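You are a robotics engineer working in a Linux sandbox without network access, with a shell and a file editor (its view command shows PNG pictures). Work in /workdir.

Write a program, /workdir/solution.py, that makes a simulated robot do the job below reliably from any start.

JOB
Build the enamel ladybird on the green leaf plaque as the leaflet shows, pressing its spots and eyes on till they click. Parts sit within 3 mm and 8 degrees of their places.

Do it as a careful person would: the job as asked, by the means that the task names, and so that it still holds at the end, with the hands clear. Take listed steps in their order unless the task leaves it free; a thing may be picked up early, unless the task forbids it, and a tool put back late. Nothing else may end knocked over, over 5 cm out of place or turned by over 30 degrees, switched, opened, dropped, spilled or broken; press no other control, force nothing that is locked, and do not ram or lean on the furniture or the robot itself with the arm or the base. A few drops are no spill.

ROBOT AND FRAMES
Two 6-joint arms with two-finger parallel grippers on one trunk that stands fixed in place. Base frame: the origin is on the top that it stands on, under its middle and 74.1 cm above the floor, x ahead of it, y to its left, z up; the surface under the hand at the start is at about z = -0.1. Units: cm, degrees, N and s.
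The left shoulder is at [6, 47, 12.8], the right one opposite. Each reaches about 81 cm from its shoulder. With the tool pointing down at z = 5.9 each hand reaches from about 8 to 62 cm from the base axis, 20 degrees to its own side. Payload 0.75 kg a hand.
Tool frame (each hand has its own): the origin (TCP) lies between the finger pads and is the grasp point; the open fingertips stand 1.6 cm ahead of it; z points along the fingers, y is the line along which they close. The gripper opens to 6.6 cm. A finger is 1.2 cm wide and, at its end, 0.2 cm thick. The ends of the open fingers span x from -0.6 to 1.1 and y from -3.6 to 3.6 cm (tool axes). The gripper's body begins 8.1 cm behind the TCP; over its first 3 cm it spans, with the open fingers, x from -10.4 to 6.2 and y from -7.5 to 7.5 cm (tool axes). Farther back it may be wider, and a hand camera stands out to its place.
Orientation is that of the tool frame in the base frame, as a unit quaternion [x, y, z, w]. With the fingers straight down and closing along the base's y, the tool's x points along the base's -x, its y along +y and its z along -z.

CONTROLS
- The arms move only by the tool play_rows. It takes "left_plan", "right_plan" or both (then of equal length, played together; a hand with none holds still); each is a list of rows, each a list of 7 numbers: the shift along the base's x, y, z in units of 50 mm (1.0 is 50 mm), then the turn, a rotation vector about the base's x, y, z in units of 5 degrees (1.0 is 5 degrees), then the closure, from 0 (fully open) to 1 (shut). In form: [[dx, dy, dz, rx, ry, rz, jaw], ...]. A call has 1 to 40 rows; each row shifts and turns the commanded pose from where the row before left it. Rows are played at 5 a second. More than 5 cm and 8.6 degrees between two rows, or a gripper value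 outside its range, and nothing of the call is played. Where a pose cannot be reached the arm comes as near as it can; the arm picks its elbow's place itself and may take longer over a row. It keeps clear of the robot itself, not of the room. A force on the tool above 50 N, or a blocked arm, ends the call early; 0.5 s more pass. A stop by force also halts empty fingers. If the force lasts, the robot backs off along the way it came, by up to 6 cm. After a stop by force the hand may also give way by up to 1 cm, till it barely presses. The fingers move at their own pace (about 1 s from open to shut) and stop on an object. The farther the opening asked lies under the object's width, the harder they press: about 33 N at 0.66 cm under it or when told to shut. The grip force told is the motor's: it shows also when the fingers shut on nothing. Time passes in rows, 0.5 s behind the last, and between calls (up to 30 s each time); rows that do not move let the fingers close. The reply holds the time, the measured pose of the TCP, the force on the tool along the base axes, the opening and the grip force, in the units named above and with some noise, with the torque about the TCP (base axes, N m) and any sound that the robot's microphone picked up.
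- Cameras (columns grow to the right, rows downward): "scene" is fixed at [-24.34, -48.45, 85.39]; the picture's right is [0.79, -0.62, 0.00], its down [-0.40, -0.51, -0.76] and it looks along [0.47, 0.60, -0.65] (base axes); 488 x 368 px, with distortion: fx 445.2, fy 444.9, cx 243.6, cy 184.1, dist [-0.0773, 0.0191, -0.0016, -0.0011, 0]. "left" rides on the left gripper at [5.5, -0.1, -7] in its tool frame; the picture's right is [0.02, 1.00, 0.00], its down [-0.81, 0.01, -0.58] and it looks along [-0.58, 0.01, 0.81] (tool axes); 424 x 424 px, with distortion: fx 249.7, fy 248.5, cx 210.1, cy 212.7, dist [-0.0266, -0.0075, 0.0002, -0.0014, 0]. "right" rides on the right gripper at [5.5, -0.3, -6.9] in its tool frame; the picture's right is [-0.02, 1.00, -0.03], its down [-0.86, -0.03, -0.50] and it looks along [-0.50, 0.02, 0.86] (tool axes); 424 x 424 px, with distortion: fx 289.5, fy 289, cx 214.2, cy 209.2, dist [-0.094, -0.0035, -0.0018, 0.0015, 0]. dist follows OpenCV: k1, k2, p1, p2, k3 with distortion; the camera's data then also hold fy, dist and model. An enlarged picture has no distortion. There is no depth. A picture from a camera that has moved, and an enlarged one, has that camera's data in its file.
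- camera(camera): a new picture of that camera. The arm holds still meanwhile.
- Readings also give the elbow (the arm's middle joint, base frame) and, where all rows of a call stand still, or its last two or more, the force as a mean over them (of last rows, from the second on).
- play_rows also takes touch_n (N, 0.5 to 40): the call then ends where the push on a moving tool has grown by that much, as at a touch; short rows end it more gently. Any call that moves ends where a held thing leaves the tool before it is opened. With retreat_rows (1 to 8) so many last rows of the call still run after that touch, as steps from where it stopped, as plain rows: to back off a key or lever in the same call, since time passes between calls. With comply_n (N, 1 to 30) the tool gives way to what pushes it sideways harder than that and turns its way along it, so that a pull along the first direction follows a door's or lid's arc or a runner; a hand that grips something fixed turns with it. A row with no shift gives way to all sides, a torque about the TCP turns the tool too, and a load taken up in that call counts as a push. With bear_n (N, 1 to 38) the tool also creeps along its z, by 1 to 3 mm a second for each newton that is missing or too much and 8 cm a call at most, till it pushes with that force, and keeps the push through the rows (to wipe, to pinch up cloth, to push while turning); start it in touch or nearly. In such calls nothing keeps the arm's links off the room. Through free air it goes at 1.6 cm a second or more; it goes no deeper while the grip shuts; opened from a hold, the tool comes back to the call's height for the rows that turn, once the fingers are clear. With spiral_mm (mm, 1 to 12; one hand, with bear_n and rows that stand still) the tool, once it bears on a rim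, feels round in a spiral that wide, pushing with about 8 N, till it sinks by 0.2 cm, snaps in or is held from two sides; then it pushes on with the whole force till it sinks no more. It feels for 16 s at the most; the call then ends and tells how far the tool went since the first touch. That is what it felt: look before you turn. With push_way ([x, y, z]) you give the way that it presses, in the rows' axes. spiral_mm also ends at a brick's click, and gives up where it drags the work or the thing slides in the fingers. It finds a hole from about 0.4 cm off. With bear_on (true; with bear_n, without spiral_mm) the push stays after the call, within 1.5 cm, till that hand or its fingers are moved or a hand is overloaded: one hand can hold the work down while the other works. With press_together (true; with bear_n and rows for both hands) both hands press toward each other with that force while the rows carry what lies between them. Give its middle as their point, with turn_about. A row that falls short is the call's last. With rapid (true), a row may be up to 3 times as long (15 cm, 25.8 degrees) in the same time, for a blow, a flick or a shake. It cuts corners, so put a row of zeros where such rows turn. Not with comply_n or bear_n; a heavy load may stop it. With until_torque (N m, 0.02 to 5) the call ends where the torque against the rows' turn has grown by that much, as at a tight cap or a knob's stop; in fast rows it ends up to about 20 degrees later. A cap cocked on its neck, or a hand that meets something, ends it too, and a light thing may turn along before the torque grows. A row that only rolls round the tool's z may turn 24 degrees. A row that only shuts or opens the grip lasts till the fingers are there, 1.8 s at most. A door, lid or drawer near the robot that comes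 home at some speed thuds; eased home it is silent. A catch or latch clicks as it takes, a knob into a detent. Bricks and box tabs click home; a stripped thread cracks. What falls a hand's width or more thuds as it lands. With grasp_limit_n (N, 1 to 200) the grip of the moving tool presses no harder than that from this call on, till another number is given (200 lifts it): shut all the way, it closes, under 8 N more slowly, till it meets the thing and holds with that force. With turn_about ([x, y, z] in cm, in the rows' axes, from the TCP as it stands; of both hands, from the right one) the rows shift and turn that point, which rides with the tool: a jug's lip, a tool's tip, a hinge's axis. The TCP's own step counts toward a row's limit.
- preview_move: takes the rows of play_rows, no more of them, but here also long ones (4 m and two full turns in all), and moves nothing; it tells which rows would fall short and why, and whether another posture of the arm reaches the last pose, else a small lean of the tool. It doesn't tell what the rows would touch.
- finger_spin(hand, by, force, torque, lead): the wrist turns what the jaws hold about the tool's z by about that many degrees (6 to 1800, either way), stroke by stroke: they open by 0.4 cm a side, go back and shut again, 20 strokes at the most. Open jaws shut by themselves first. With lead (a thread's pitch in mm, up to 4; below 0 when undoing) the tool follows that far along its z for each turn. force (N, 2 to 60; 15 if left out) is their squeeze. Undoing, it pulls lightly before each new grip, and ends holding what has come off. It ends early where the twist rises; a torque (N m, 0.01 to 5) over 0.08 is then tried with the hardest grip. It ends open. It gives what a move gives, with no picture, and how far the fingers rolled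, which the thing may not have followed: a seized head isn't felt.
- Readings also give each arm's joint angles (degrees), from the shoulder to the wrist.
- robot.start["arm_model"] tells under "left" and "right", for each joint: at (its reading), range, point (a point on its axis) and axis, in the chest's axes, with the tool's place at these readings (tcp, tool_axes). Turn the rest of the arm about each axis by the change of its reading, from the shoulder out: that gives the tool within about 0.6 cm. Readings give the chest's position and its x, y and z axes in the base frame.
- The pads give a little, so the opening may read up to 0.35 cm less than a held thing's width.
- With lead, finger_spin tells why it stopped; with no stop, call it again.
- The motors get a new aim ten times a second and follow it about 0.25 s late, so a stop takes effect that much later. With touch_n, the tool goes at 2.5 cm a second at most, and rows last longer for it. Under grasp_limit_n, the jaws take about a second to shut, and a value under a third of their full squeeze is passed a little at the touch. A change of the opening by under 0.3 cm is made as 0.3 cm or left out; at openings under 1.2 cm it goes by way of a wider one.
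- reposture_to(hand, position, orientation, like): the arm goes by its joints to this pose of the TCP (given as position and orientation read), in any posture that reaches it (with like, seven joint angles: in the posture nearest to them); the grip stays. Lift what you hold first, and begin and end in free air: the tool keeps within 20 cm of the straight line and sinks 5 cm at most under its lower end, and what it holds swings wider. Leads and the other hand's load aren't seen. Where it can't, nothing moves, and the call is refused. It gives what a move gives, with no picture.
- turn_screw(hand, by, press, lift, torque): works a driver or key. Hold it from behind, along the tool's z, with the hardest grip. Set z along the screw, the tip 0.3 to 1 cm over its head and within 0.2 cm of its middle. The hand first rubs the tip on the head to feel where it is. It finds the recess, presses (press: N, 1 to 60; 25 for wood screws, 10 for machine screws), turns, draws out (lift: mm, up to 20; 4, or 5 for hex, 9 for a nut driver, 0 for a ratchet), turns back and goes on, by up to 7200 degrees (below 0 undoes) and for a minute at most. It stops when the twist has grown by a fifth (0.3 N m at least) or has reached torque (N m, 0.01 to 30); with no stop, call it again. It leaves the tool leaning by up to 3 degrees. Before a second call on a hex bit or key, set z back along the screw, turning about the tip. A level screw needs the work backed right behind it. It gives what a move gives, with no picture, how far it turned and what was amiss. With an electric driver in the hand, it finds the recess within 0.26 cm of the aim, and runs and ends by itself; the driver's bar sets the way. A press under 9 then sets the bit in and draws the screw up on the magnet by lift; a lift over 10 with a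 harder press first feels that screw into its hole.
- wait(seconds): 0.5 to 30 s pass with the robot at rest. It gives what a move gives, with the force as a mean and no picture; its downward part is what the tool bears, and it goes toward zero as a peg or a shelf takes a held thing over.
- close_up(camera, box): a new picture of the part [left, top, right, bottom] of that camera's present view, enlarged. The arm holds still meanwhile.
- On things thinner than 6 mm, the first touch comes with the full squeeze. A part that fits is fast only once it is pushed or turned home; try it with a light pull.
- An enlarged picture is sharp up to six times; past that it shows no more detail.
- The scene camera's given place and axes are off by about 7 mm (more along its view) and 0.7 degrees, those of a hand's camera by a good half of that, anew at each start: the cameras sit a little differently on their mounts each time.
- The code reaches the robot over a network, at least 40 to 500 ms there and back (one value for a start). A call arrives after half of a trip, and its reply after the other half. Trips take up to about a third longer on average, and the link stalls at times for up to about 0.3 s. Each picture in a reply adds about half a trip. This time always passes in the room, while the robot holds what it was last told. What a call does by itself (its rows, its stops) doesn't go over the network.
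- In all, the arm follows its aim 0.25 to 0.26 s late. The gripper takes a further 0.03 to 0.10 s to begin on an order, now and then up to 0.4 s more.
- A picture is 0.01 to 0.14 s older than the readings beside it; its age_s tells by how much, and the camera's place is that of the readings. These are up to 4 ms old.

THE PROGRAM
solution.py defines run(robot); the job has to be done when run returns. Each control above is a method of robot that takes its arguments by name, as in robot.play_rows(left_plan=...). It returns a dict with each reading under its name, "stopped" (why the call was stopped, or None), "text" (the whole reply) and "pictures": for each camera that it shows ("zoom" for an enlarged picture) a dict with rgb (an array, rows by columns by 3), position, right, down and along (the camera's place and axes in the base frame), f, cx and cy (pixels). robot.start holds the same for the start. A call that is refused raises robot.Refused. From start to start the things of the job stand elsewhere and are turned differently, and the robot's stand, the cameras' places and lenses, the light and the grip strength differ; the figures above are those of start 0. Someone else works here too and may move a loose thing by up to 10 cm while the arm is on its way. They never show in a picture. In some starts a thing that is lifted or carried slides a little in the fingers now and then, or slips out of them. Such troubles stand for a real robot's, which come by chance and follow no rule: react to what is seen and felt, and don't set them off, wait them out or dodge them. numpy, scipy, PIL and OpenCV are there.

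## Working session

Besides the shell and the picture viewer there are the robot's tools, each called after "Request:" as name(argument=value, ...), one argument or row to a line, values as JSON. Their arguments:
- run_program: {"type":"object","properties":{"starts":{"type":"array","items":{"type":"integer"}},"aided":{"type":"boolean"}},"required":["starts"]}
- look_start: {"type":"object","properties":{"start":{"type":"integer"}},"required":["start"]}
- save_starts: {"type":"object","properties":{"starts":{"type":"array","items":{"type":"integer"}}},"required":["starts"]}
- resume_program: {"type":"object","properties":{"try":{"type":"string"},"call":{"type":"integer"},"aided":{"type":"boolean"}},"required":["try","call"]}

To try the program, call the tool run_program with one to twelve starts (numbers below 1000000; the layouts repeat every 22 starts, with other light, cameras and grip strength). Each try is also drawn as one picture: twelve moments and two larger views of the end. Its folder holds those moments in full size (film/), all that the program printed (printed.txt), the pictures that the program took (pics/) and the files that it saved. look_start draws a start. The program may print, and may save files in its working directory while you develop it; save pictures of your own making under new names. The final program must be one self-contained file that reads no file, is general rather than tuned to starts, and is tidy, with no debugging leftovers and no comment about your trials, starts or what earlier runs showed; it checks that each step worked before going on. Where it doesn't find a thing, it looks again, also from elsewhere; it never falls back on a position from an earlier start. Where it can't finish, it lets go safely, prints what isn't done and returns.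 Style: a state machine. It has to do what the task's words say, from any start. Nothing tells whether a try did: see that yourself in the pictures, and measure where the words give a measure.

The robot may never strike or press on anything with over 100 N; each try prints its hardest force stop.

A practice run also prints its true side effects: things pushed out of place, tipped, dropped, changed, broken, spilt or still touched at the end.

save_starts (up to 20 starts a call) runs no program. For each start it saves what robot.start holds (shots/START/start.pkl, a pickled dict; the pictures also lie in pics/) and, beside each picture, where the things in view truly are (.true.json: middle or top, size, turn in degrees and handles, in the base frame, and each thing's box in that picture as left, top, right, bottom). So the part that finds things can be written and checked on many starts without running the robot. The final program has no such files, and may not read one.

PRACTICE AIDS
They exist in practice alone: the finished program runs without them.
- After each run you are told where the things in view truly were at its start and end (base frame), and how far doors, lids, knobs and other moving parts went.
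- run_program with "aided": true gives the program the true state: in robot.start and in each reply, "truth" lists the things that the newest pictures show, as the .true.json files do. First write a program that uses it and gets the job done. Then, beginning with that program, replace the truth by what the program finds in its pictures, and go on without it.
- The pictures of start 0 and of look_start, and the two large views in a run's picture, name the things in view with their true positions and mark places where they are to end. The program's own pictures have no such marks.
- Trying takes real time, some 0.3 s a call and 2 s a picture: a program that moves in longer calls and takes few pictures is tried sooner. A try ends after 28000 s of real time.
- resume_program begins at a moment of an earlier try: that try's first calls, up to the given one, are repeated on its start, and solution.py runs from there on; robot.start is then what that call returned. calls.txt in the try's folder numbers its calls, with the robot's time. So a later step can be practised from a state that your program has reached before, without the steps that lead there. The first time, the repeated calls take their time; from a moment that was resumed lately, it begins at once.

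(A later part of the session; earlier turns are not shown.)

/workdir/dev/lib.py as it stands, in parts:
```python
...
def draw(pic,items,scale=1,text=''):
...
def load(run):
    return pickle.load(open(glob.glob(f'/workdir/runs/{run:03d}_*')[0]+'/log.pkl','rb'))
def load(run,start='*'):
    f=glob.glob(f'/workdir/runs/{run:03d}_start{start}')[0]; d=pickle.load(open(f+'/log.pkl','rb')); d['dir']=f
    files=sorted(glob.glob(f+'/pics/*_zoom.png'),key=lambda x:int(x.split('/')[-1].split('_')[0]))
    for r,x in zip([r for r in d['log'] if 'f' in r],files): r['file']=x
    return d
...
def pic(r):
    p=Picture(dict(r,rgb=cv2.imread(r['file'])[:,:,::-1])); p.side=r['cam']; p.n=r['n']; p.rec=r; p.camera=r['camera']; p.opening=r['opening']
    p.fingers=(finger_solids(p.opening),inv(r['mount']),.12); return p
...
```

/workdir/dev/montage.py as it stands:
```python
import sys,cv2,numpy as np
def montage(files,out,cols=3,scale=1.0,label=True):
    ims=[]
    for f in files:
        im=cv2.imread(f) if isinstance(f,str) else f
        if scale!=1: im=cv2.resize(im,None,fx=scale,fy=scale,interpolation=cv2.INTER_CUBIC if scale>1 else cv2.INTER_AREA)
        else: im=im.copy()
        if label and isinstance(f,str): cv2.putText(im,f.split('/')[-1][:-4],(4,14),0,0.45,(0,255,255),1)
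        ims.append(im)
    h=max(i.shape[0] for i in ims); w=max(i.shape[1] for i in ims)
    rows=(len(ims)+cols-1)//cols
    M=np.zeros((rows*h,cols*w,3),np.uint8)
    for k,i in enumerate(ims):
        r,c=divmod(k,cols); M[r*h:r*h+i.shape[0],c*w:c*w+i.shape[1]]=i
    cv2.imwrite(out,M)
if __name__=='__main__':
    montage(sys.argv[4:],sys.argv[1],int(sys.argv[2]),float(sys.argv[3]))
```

```bash
cd /workdir/runs; awk '/^\[32[0-9]\]/,/^\[50[0-9]\]/' 024_start138/trace.txt | grep -vE "_sight|lower|fitted|check" | cut -c1-200 | head -50; for s in 024*; do echo $s; grep -A6 "^DROP" $s/trace.txt | grep -E "find_fallen| fallen " | cut -c1-130 | awk '/find_fallen/{printf "\n%s %s:",$4,$5} / fallen /{$2="";$3="";printf "%s |",$0}'; echo; done
```

```text
[323] 407s find_fallen (3, 'leg')
  #329 fallen 0.72 0.86 [34.45 41.39 -0.31] tilt 90 truth [([34.5, 41.2, 0.0], 90)] 0s
[332] 422s choose (3, 'leg')
   left [35.   28.84 -0.29] yaw 63 grip 0 tilt 0 at [1.68 0.   0.33] skew 0 open 2.1 None
[332] 422s pick (3, 'leg')
  jaws 0.00 -> 0.58 [ 0.05  0.02 -0.    0.04 -0.05  0.1 ]
[353] 439s fit (3, 'leg')
[370] 458s release (3, 'leg')
  jaws 1.39 -> 1.36 [ 0.02  0.06  0.03  0.23 -0.    0.13]
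[376] 464s tick_off (3, 'leg')
[376] 464s choose (4, 'leg')
   left [34.45 41.39 -0.31] yaw 15 grip -2 tilt 90 at [2.47 0.2  0.5 ] skew 0 open 2.4 [32.17 42.15]
[376] 466s pick (4, 'leg')
  jaws 0.00 -> 0.88 [ 0.04 -0.01 -0.01  0.05 -0.07 -0.02]
[391] 482s lay_aside (4, 'leg')
[401] 494s find_fallen (4, 'leg')
  #407 fallen 0.81 0.85 [32.08 41.82 -0.32] tilt 90 truth [([32.1, 41.7, 0.0], 90)] 0s
[411] 512s choose (4, 'leg')
   left [32.08 41.82 -0.32] yaw -1 grip 2 tilt 90 at [ 2.48 -0.2   0.49] skew 0 open 2.4 [34.17 41.85]
[411] 514s pick (4, 'leg')
  jaws 0.00 -> 0.88 [ 0.05 -0.04 -0.   -0.06  0.05  0.1 ]
[440] 536s lay_aside (4, 'leg')
[450] 548s find_fallen (4, 'leg')
  #456 fallen 0.68 0.90 [34.02 41.97 -0.31] tilt 90 truth [([34.1, 41.8, 0.0], 90)] 0s
[459] 562s choose (4, 'leg')
   left [34.02 41.97 -0.31] yaw 5 grip -2 tilt 90 at [2.48 0.2  0.49] skew 0 open 2.4 [32.17 42.16]
[459] 564s pick (4, 'leg')
  jaws 0.00 -> 0.88 [ 0.04 -0.05 -0.05 -0.1  -0.15 -0.12]
[489] 585s lay_aside (4, 'leg')
[500] 597s find_fallen (4, 'leg')
024_start132

(12, 'spot'):#419   0.98 [35.42 24.5 1.64] tilt 180 truth [] 1s |
(13, 'spot'):#593   0.93 [19.89 4.79 0.53] tilt 0 truth [] 0s |
(16, 'spot'):#709   0.93 [25.74 9.79 1.66] tilt 80 truth [] 1s |
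(18, 'eye'):#831   0.99 [30.48 38.88 0.39] tilt 0 truth [] 0s |
(19, 'eye'):#953   0.96 [33.53 16.53 3.5 ] tilt 89 truth [] 0s |
024_start133

(12, 'spot'):#464   0.93 [36.14 24.27 0.86] tilt 0 truth [([36.5, 23.9, 0.8], 0)] 0s |
(13, 'spot'):#590   0.95 [29.31 30.7 -0.25] tilt 0 truth [([29.8, 30.4, -0.1], 0)] 0s |
(16, 'spot'):#708   0.96 [29.78 19.32 3.22] tilt 133 truth [([32.4, 19.9, 3.1], 0)] 1s |
(18, 'eye'):#892   0.99 [40.28 23.73 0.51] tilt 0 truth [] 0s |
(19, 'eye'):#1084   0.28 [34.34 24.44 2.2 ] tilt 72 truth [] 0s |
024_start135

(0, 'leg'):#187   0.54 [38.14 16.74 1.56] tilt 35 truth [([38.7, 16.6, 1.7], 36)] 1s |
(3, 'leg'):#334   0.87 [33.1 5.59 1.13] tilt 90 truth [([33.6, 5.5, 1.3], 90)] 0s |
(4, 'leg'):#787   0.73 [30.61 18.31 0.45] tilt 73 truth [([32.3, 20.0, 1.6], 152)] 1s |
(6, 'feeler'):#1033   0.90 [43.37 39.67 0.14] tilt 2 truth [([43.9, 39.6, 0.3], 0)] 0s |
(8, 'left:#1159   0.99 [20.12 6.33 0.75] tilt 5 truth [([20.7, 6.3, 0.8], 5)] 0s |
(9, 'right:#1288   0.98 [20.74 6.72 0.77] tilt 8 truth [([21.3, 6.7, 0.7], 8)] 0s |
(10, 'collar'):#1415   0.95 [18.96 5.53 -0.04] tilt 0 truth [([19.6, 5.5, 0.3], 0)] 0s |
(11, 'head'):#1549   0.72 [37.69 12.3 1.15] tilt 6 truth [] 1s |
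024_start136

(0, 'leg'):#186   0.85 [35.77 34.63 -0. ] tilt 11 truth [([35.4, 34.8, 0.1], 12)] 1s |
(3, 'leg'):#258   0.80 [30.73 13.77 0.52] tilt 89 truth [([30.6, 13.9, 0.6], 90)] 1s |
(4, 'leg'):
(6, 'feeler'):
(8, 'left:#1121   0.97 [20.63 10.92 0.51] tilt 8 truth [([20.5, 11.0, 0.5], 8)] 1s |
(9, 'right:#1243   0.97 [24.79 6.62 0.25] tilt 12 truth [([24.7, 6.8, 0.2], 12)] 0s |
(10, 'collar'):#2086   0.89 [29.48 25.72 2.63] tilt 6 truth [([29.3, 25.9, 2.8], 5)] 1s |
024_start137

(0, 'leg'):#180   0.87 [38.2 17.97 1.5 ] tilt 27 truth [([37.9, 17.9, 1.6], 27)] 1s |
(3, 'leg'):#300   0.84 [42.3 9.14 1.45] tilt 87 truth [([42.0, 9.0, 1.6], 90)] 1s |
(4, 'leg'):#796   0.78 [39.18 17.34 2.08] tilt 15 truth [([38.0, 19.3, 1.4], 0), ([38.9, 17.2, 2.1], 15)] 1s |
(6, 'feeler'):#875   0.82 [37.53 25.44 0.22] tilt 0 truth [([37.2, 25.3, 0.5], 0)] 1s |
(8, 'left:#1072   0.99 [20.79 4.83 0.49] tilt 0 truth [([20.5, 4.7, 0.5], 0)] 1s |
(9, 'right:#1202   0.99 [22.06 4.84 0.99] tilt 6 truth [([21.8, 4.7, 0.9], 6)] 0s |
(10, 'collar'):#1330   0.58 [20.73 2.6 -0.07] tilt 21 truth [([20.7, 2.1, 0.9], 90)] 0s |
024_start138

(0, 'leg'):#178   0.89 [35. 28.84 -0.29] tilt 1 truth [([35.0, 28.7, -0.1], 0)] 1s |
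(3, 'leg'):#288   0.89 [30.72 15.97 1.59] tilt 90 truth [([30.7, 15.8, 1.7], 89)] 1s |
(4, 'leg'):#808   0.85 [25.94 31.88 -0.3 ] tilt 1 truth [([26.0, 31.7, -0.1], 180)] 1s |
(6, 'feeler'):#884   0.62 [28.45 16.22 -0.04] tilt 22 truth [] 1s |
(8, 'left:
(9, 'right:#1180   0.99 [18.78 1.97 0.46] tilt 10 truth [([18.8, 1.8, 0.4], 10)] 1s |
(10, 'collar'):#1301   0.85 [30.19 12.98 2.74] tilt 10 truth [([30.2, 12.9, 3.0], 10)] 1s |
(11, 'head'):#1435   0.96 [33.79 20.9 0.6 ] tilt 0 truth [([33.8, 20.7, 0.8], 180)] 1s |
024_start139

(12, 'spot'):#396   0.96 [34.24 19.79 3.56] tilt 0 truth [] 1s |
(13, 'spot'):#539   0.94 [25.36 32.03 0.22] tilt 0 truth [([25.1, 32.1, 0.3], 0)] 0s |
(16, 'spot'):#746   0.94 [19.7 3.62 0.4 ] tilt 133 truth [] 0s |
(18, 'eye'):#905   0.99 [35.69 29.57 1.05] tilt 0 truth [] 0s |
(19, 'eye'):#1056   0.60 [39.56 14.17 2.06] tilt 85 truth [] 1s |
024_start141

(0, 'leg'):
(3, 'leg'):#317   0.83 [34.82 10.07 0.97] tilt 26 truth [([35.7, 10.1, 1.1], 27)] 1s |
(4, 'leg'):#439   0.88 [32.22 17.14 0.57] tilt 1 truth [([33.1, 17.2, 0.6], 0)] 1s |
(6, 'feeler'):#557   0.88 [36.1 23.47 -0.3 ] tilt 89 truth [([36.9, 23.5, 0.0], 90)] 1s |
(8, 'left:#744   0.99 [18.76 5.64 0.88] tilt 10 truth [] 0s |
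(9, 'right:#880   0.97 [24.86 8.26 3.44] tilt 0 truth [] 1s |
(10, 'collar'):#1001   0.84 [35.86 12.15 1.51] tilt 24 truth [] 1s |
(11, 'head'):#1138   0.56 [33.21 14.25 0.49] tilt 4 truth [] 1s |
024_start143

(0, 'leg'):#186   0.82 [37.96 21.61 0.85] tilt 7 truth [([38.0, 21.7, 1.0], 6)] 1s |
(3, 'leg'):#277   0.87 [48.16 29.29 -0.33] tilt 90 truth [([48.2, 29.2, 0.0], 90)] 0s |
(4, 'leg'):#824   0.84 [42.4 10.88 1.27] tilt 88 truth [([41.6, 8.2, 0.7], 0), ([42.2, 10.9, 1.5], 91)] 1s |
(6, 'feeler'):#1300   0.81 [46.84 15.46 1.37] tilt 47 truth [([46.7, 15.5, 1.6], 49)] 1s |
(8, 'left:#1457   0.98 [21.05 2.67 -0.33] tilt 0 truth [([20.9, 2.9, -0.2], 0)] 0s |
(9, 'right:#1594   0.99 [23.25 3.16 0.05] tilt 6 truth [([23.1, 3.4, 0.2], 6)] 0s |
(10, 'collar'):#1740   0.47 [28.1 4.2 0.02] tilt 3 truth [([27.9, 4.1, 0.2], 90)] 0s |
024_start144

(0, 'leg'):#190   0.87 [34.96 28.78 0.53] tilt 2 truth [([35.4, 28.7, 0.6], 0)] 1s |
(3, 'leg'):#300   0.83 [33.59 12.34 0.57] tilt 2 truth [([34.1, 12.2, 0.6], 180)] 1s |
(4, 'leg'):
(6, 'feeler'):#551   0.82 [36.26 25.73 1.03] tilt 15 truth [([36.7, 25.6, 1.2], 15)] 1s |
(8, 'left:
(9, 'right:#789   0.98 [23.35 13.89 1. ] tilt 8 truth [([23.8, 13.8, 0.8], 8)] 1s |
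(10, 'collar'):#911   0.84 [28.07 8.79 0.1 ] tilt 30 truth [([28.6, 8.5, 0.2], 31)] 1s |
(11, 'head'):#1031   0.95 [28.21 2.86 -0.37] tilt 1 truth [([28.7, 2.7, -0.3], 180)] 0s |
```

```bash
cd /workdir/dev && python3 - <<'E'
from lib import *
ims=[]
for st,n in ((138,1435),(144,1031),(138,808),(138,178)):
    d=load(24,st); r=[r for r in d['log'] if 'fallen' in r and r['fallen']['ns'][0]==n][0]
    for q in d['log']:
        if q['n'] in r['fallen']['ns'][:2]:
            p=pic(q); p.rgb=(255*(p.rgb/255.)**.55).astype(np.uint8); ims.append(draw(p,[],text=f'{st} {p.n}'))
d=load(21,125); r=[r for r in d['log'] if 'fallen' in r and r['fallen']['ns'][0]==1032][0]
for q in d['log']:
    if q['n'] in r['fallen']['ns'][:2]:
        p=pic(q); p.rgb=(255*(p.rgb/255.)**.55).astype(np.uint8); ims.insert(4,draw(p,[],text=f'upright {p.n}'))
montage(ims[:9],'/workdir/view/m.png',3)
E
```

```text
(no output)
```

View /workdir/view/m.png

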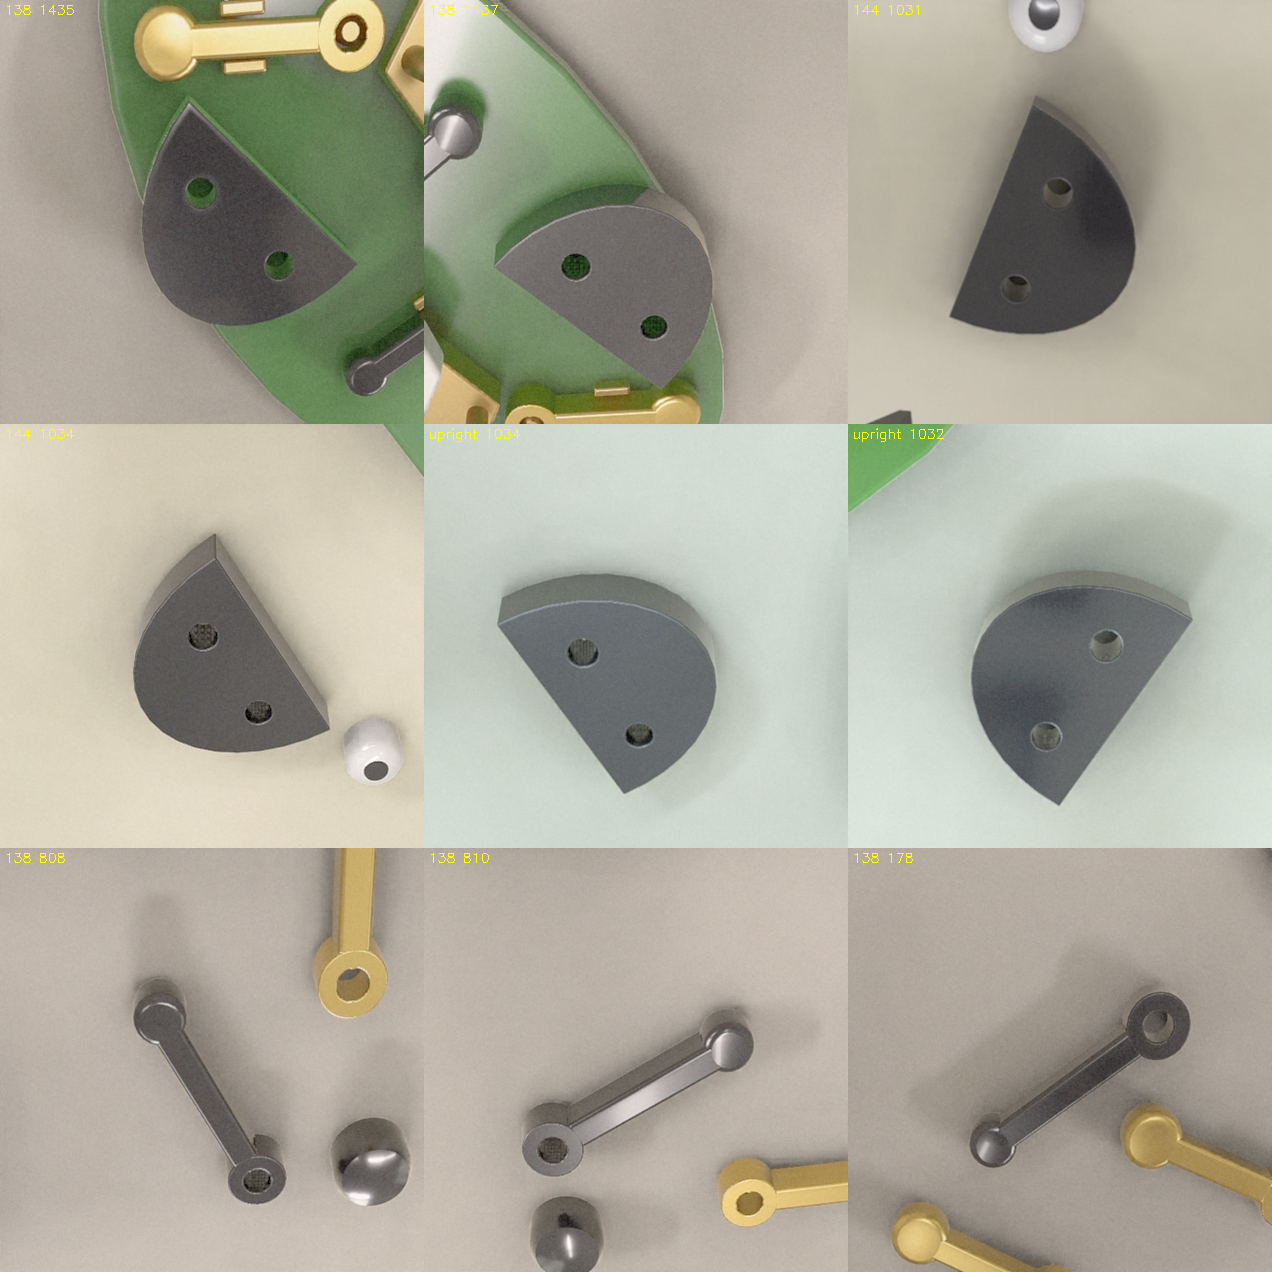

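```bash
cd /workdir/runs && awk '/^\[1078\] .*find_fallen/,/search/' 024_start133/trace.txt | cut -c1-150 | head -24; awk '/^\[1542\] .*find_fallen/,/search/' 024_start135/trace.txt | cut -c1-150;  awk '/^\[868\] .*find_fallen/,/search/' 024_start137/trace.txt | cut -c1-150; cd ../dev; python3 - <<'E'
from lib import *
ims=[]
for st,n in ((133,1078),(135,1542),(137,868),(143,1294),(136,1290),(136,2141)):
    d=load(24,st); q=[r for r in d['log'] if r['n']>n][0]
    p=pic(q); p.rgb=(255*(p.rgb/255.)**.7).astype(np.uint8); ims.append(draw(p,[],text=f'{st} {p.n}'))
montage(ims[:9],'/workdir/view/m.png',3)
E
```

```text
[1078] 1345s find_fallen (19, 'eye')
  #1084 fallen 0.80 0.28 [34.34 24.44  2.2 ] tilt 72 truth [] 0s
  #1090 fallen 0.59 0.29 [34.85 17.01  2.11] tilt 80 truth [] 0s
  #1096 fallen 0.59 0.65 [34.61 18.39  1.74] tilt 88 truth [] 1s
  #1104 fallen 0.90 0.50 [39.66 17.18  2.16] tilt 63 truth [] 1s
  #1113 fallen 0.40 0.64 [39.52 17.37  2.04] tilt 41 truth [] 0s
  #1120 fallen 0.36 0.20 [53.16 19.89 -0.8 ] tilt 108 truth [] 0s
  #1128 fallen 0.78 0.00 [62.69 13.7  -0.23] tilt 0 truth [] 0s
  #1134 fallen 0.76 0.00 [65.21 15.8  -0.23] tilt 0 truth [] 0s
  #1126 fallen 0.73 0.00 [64.29 13.5  -0.23] tilt 0 truth [] 0s
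  #1143 fallen 0.60 0.00 [58.69 27.69 -0.23] tilt 0 truth [] 0s
  #1149 fallen 0.44 0.73 [55.74 27.59  1.09] tilt 96 truth [] 0s
  #1155 fallen 0.37 0.00 [60.99 28.95 -0.23] tilt 0 truth [] 0s
  #1163 fallen 0.55 0.39 [37.73 22.8  -0.35] tilt 74 truth [] 1s
  #1169 fallen 0.51 0.31 [37.47 23.07 -0.25] tilt 94 truth [] 1s
  #1175 fallen 0.48 0.45 [37.3  21.52  1.88] tilt 72 truth [] 1s
  #1183 fallen 0.66 0.27 [34.06 18.73  2.14] tilt 45 truth [] 0s
  #1189 fallen 0.54 0.22 [32.79 16.96  2.16] tilt 91 truth [] 0s
  #1195 fallen 0.53 0.30 [32.93 11.48 -0.29] tilt 102 truth [] 1s
  #1205 fallen 0.75 0.34 [37.7  12.58 -0.03] tilt 34 truth [] 0s
  #1213 fallen 0.65 0.61 [37.1   6.68 -0.71] tilt 88 truth [] 0s
  #1220 fallen 0.63 0.50 [40.98 -2.76 -0.27] tilt 28 truth [] 0s
  #1231 fallen 0.63 0.26 [37.33 11.33  0.85] tilt 74 truth [] 0s
  #1239 fallen 0.61 0.87 [55.63  9.77  3.5 ] tilt 119 truth [] 0s
[1542] 1731s find_fallen (11, 'head')
  #1549 fallen 0.72 0.72 [37.69 12.3   1.15] tilt 6 truth [] 1s
[1554] 1752s choose (11, 'head')
[1554] 1753s search (11, 'head')
[868] 910s find_fallen (6, 'feeler')
  #875 fallen 0.90 0.82 [37.53 25.44  0.22] tilt 0 truth [([37.2, 25.3, 0.5], 0)] 1s
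[878] 928s choose (6, 'feeler')
[878] 928s search (6, 'feeler')
```

View /workdir/view/m.png

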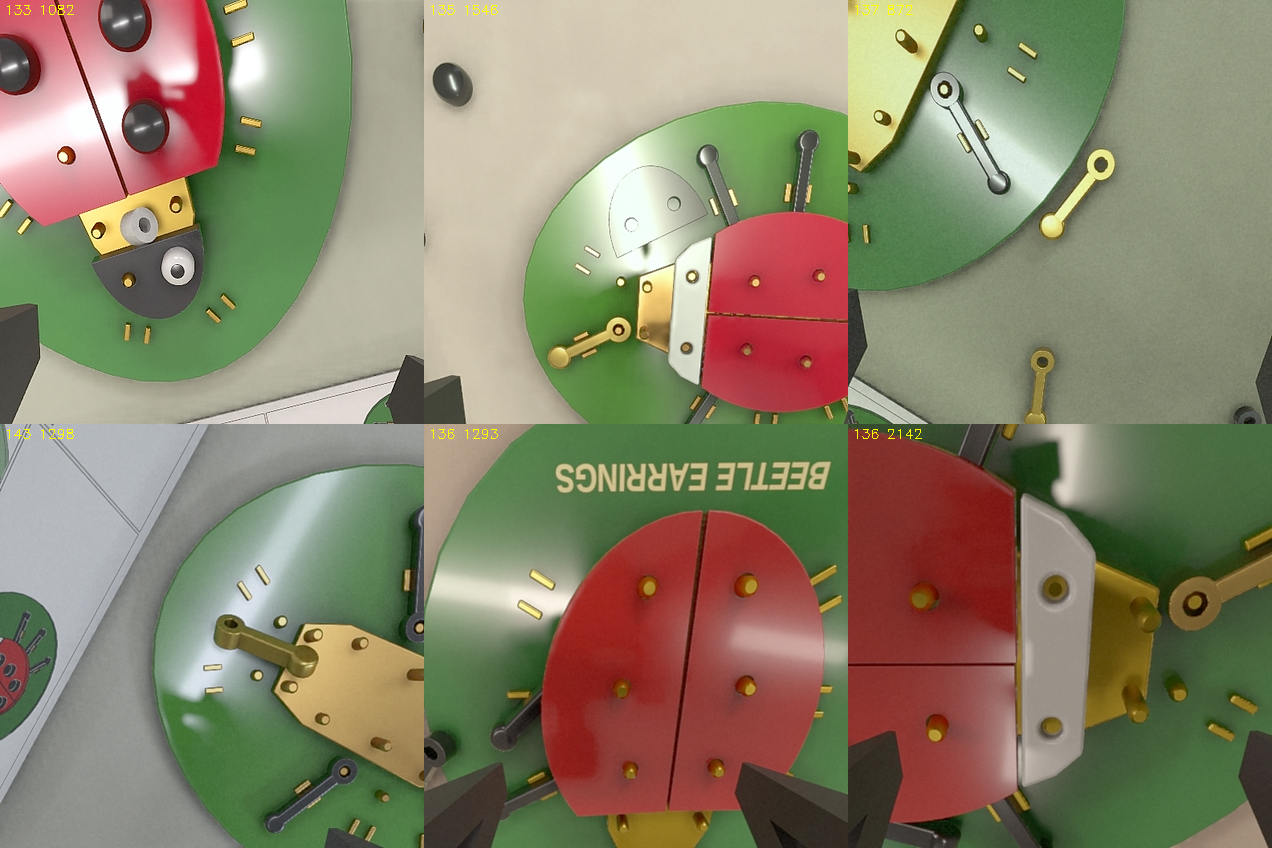

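```bash
cd /workdir/runs && awk '/^\[599\] .*find_fallen/,/^\[985\]/' 024_start136/trace.txt | grep -vE "_sight_loose| fallen 0... 0.[0-5]" | cut -c1-170 | head -60;  awk '/^\[985\]/,/^\[1295\]/' 024_start136/trace.txt | grep -E "inspect|fallen" | cut -c1-130
```

```text
[599] 728s find_fallen (4, 'leg')
  #605 fallen 0.68 0.69 [29.98  2.32 -0.74] tilt 66 truth [] 0s
  #631 fallen 0.66 0.77 [29.86  2.05 -0.99] tilt 53 truth [] 1s
  #639 fallen 0.63 0.76 [31.01  3.86 -0.81] tilt 116 truth [] 0s
  #759 fallen 0.62 0.62 [29.93  2.37 -0.65] tilt 114 truth [] 0s
[797] 1104s choose (4, 'leg')
   left [27.25 55.13 -0.53] yaw 3 grip 0 tilt 0 at [1.64 0.   0.32] skew 0 open 2.1 None
[798] 1104s pick (4, 'leg')
  lower gate 1.00: 25@186 8@139 5@124 3@116 4@108 6@95 7@80 6@75 5@57 25@41 7@31 9@18 22@17 5@5 5@1 turned [-0.23  0.4  -0.06] stretch 24
  jaws 0.00 -> 0.55 [ 0.07 -0.05 -0.01 -0.04 -0.36  0.14]
[824] 1121s fit (4, 'leg')
  #827 fitted sup 0.91/139 x [-0.02 -0.01 -0.01  0.1  -0.44 -0.15]
  #827 fitted sup 0.76/108 x [  0.26   0.04  -0.13   0.57 -16.8   -0.12]
  #828 _sight_plaque sup 0.87/488 x [ 0.02  0.03  0.04 -0.09]
  #831 fitted sup 0.87/136 x [-0.02 -0.02 -0.01  0.15  0.04 -0.12]
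  #831 fitted sup 0.78/118 x [ 0.21  0.03 -0.22  0.12 -9.37 -0.3 ]
  #832 _sight_plaque sup 0.86/477 x [-0.01 -0.02  0.06 -0.07]
  lower gate 0.79: 5@167 17@124 5@106 8@90 8@90 7@90 6@90 5@90 11@90 9@91 8@91 11@89 11@87 12@85 11@84 3@84 2@81 turned [-0.06  0.06  0.02] stretch 42
[850] 1146s fit (4, 'leg')
  #853 fitted sup 0.90/138 x [-0.02 -0.01 -0.01  0.08 -0.7  -0.08]
  #853 fitted sup 0.78/114 x [  0.23   0.05  -0.07   0.21 -17.37  -0.01]
  #854 _sight_plaque sup 0.82/530 x [0.   0.01 0.04 0.14]
  #857 fitted sup 0.86/137 x [-0.02 -0.01 -0.02  0.13 -0.13 -0.15]
  #857 fitted sup 0.76/112 x [  0.23   0.04  -0.05   0.32 -18.17  -0.1 ]
  #858 _sight_plaque sup 0.85/472 x [ 0.   -0.    0.05 -0.13]
  lower gate 0.82: 19@164 30@120 10@96 10@92 4@94 11@91 5@92 5@90 7@89 4@91 5@90 10@88 7@89 15@87 4@84 5@82 12@81 12@81 11@80 11@78 7@76 6@74 turned [-0.75 -0.37 -0.05] s
[881] 1172s slipped (4, 'leg')
  jaws 0.00 -> 0.55 [ 0.   -0.    0.01 -0.01 -0.    0.  ]
[882] 1173s lay_aside (4, 'leg')
[899] 1188s choose (4, 'leg')
   left [14.13 11.12 -0.49] yaw -30 grip 0 tilt 0 at [1.64 0.   0.32] skew 0 open 2.1 None
[899] 1188s pick (4, 'leg')
  lower gate 1.00: 12@184 4@136 8@101 21@62 3@35 13@29 6@18 4@5 3@-7 turned [-0.06  0.01 -0.03] stretch 37
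  jaws 0.00 -> 0.55 [ 0.01  0.1  -0.06  0.03 -0.07 -0.08]
[918] 1200s fit (4, 'leg')
  #921 fitted sup 0.88/129 x [ 0.07 -0.01 -0.01  0.06 -0.32 -0.13]
  #921 fitted sup 0.60/100 x [  0.23   0.02   0.31   0.13 -18.64  -0.12]
  #922 _sight_plaque sup 0.84/516 x [-0.   -0.02  0.04  0.06]
  #925 fitted sup 0.94/130 x [ 0.07 -0.01 -0.    0.1  -0.07 -0.12]
  #925 fitted sup 0.76/101 x [  0.33   0.04   0.01   0.35 -19.62  -0.1 ]
  #926 _sight_plaque sup 0.83/464 x [-0.01  0.02  0.06 -0.07]
  lower gate 0.64: 17@134 27@85 11@71 7@72 10@72 4@74 11@72 6@73 12@71 7@71 8@72 15@70 17@69 16@69 4@69 8@52 8@52 3@53 2@52 2@46 2@38 1@28 2@20 2@15 6@6 8@5 turned [-0.32
[951] 1231s release (4, 'leg')
  jaws 1.37 -> 1.36 [ 0.01 -0.05 -0.01 -0.07 -0.04 -0.01]
[954] 1234s check (4, 'leg')
  #957 _sight_plaque sup 0.71/711 x [ 0.02 -0.02  0.03  0.19]
  #958 check sup 0.75/173 x [-0.03  0.   -0.36 -0.89  0.26  0.12]
[957] 1236s tick_off (4, 'leg')
[957] 1236s inspect (6, 'feeler')
  #960 inspect sup 0.87/938 x [ 0.   -0.01 -0.06 -0.23 -0.28 -0.05]
  #960 inspect1 sup 0.85/81 x [-0.    0.02 -0.   -0.    0.    0.  ]
  #960 inspect1 sup 0.84/63 x [-0.03 -0.03  0.01 -0.   -0.   -0.01]
  #960 inspect1 sup 0.73/62 x [ 0.    0.01 -0.   -0.    0.   -0.  ]
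[959] 1238s choose (6, 'feeler')
   left [40.18 40.47 -0.53] yaw -4 grip 0 tilt 0 at [1.64 0.   0.32] skew 0 open 2.1 None
[959] 1238s pick (6, 'feeler')
  lower gate 1.00: 6@212 2@174 7@144 25@106 6@103 3@91 19@91 20@91 9@76 4@61 7@45 21@17 11@4 turned [0.02 0.69 0.63] stretch 36
  jaws 0.00 -> 0.55 [0.02 0.01 0.01 0.04 0.27 0.08]
DROP
  SOUND 984 heard: thud
[986] 1257s find_fallen (6, 'feeler')
  #992 fallen 0.83 0.89 [39.25 36.17 -0.63] tilt 1 truth [([38.9, 36.4, -0.5], 0)] 0s
[1080] 1339s inspect (8, 'left wing case')
  #1083 inspect sup 0.87/954 x [-0.02  0.08 -0.01 -0.2  -0.43 -0.07]
  #1083 inspect1 sup 0.76/67 x [-0.01  0.03  0.   -0.   -0.    0.  ]
  #1083 inspect1 sup 0.91/76 x [-0.02 -0.03  0.    0.   -0.   -0.  ]
  #1083 inspect1 sup 0.63/82 x [-0.01  0.02 -0.   -0.    0.   -0.  ]
  #1083 inspect1 sup 0.88/60 x [ 0.01 -0.01  0.    0.    0.   -0.  ]
[1114] 1368s find_fallen (8, 'left wing case')
  #1121 fallen 0.92 0.97 [20.63 10.92  0.51] tilt 8 truth [([20.5, 11.0, 0.5], 8)] 1s
[1236] 1483s find_fallen (9, 'right wing case')
  #1243 fallen 0.90 0.97 [24.79  6.62  0.25] tilt 12 truth [([24.7, 6.8, 0.2], 12)] 0s
[1293] 1558s inspect (10, 'collar')
  #1296 inspect sup 0.88/998 x [-0.01  0.02  0.01 -0.34 -0.44 -0.03]
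  #1296 inspect1 sup 0.71/92 x [-0.02  0.03  0.01 -0.   -0.    0.  ]
  #1296 inspect1 sup 0.93/107 x [-0.07 -0.05  0.01  0.   -0.   -0.01]
  #1296 inspect1 sup 0.29/112 x [-0.02 -0.    0.   -0.   -0.   -0.  ]
[1295] 1560s find_fallen (4, 'leg')
```

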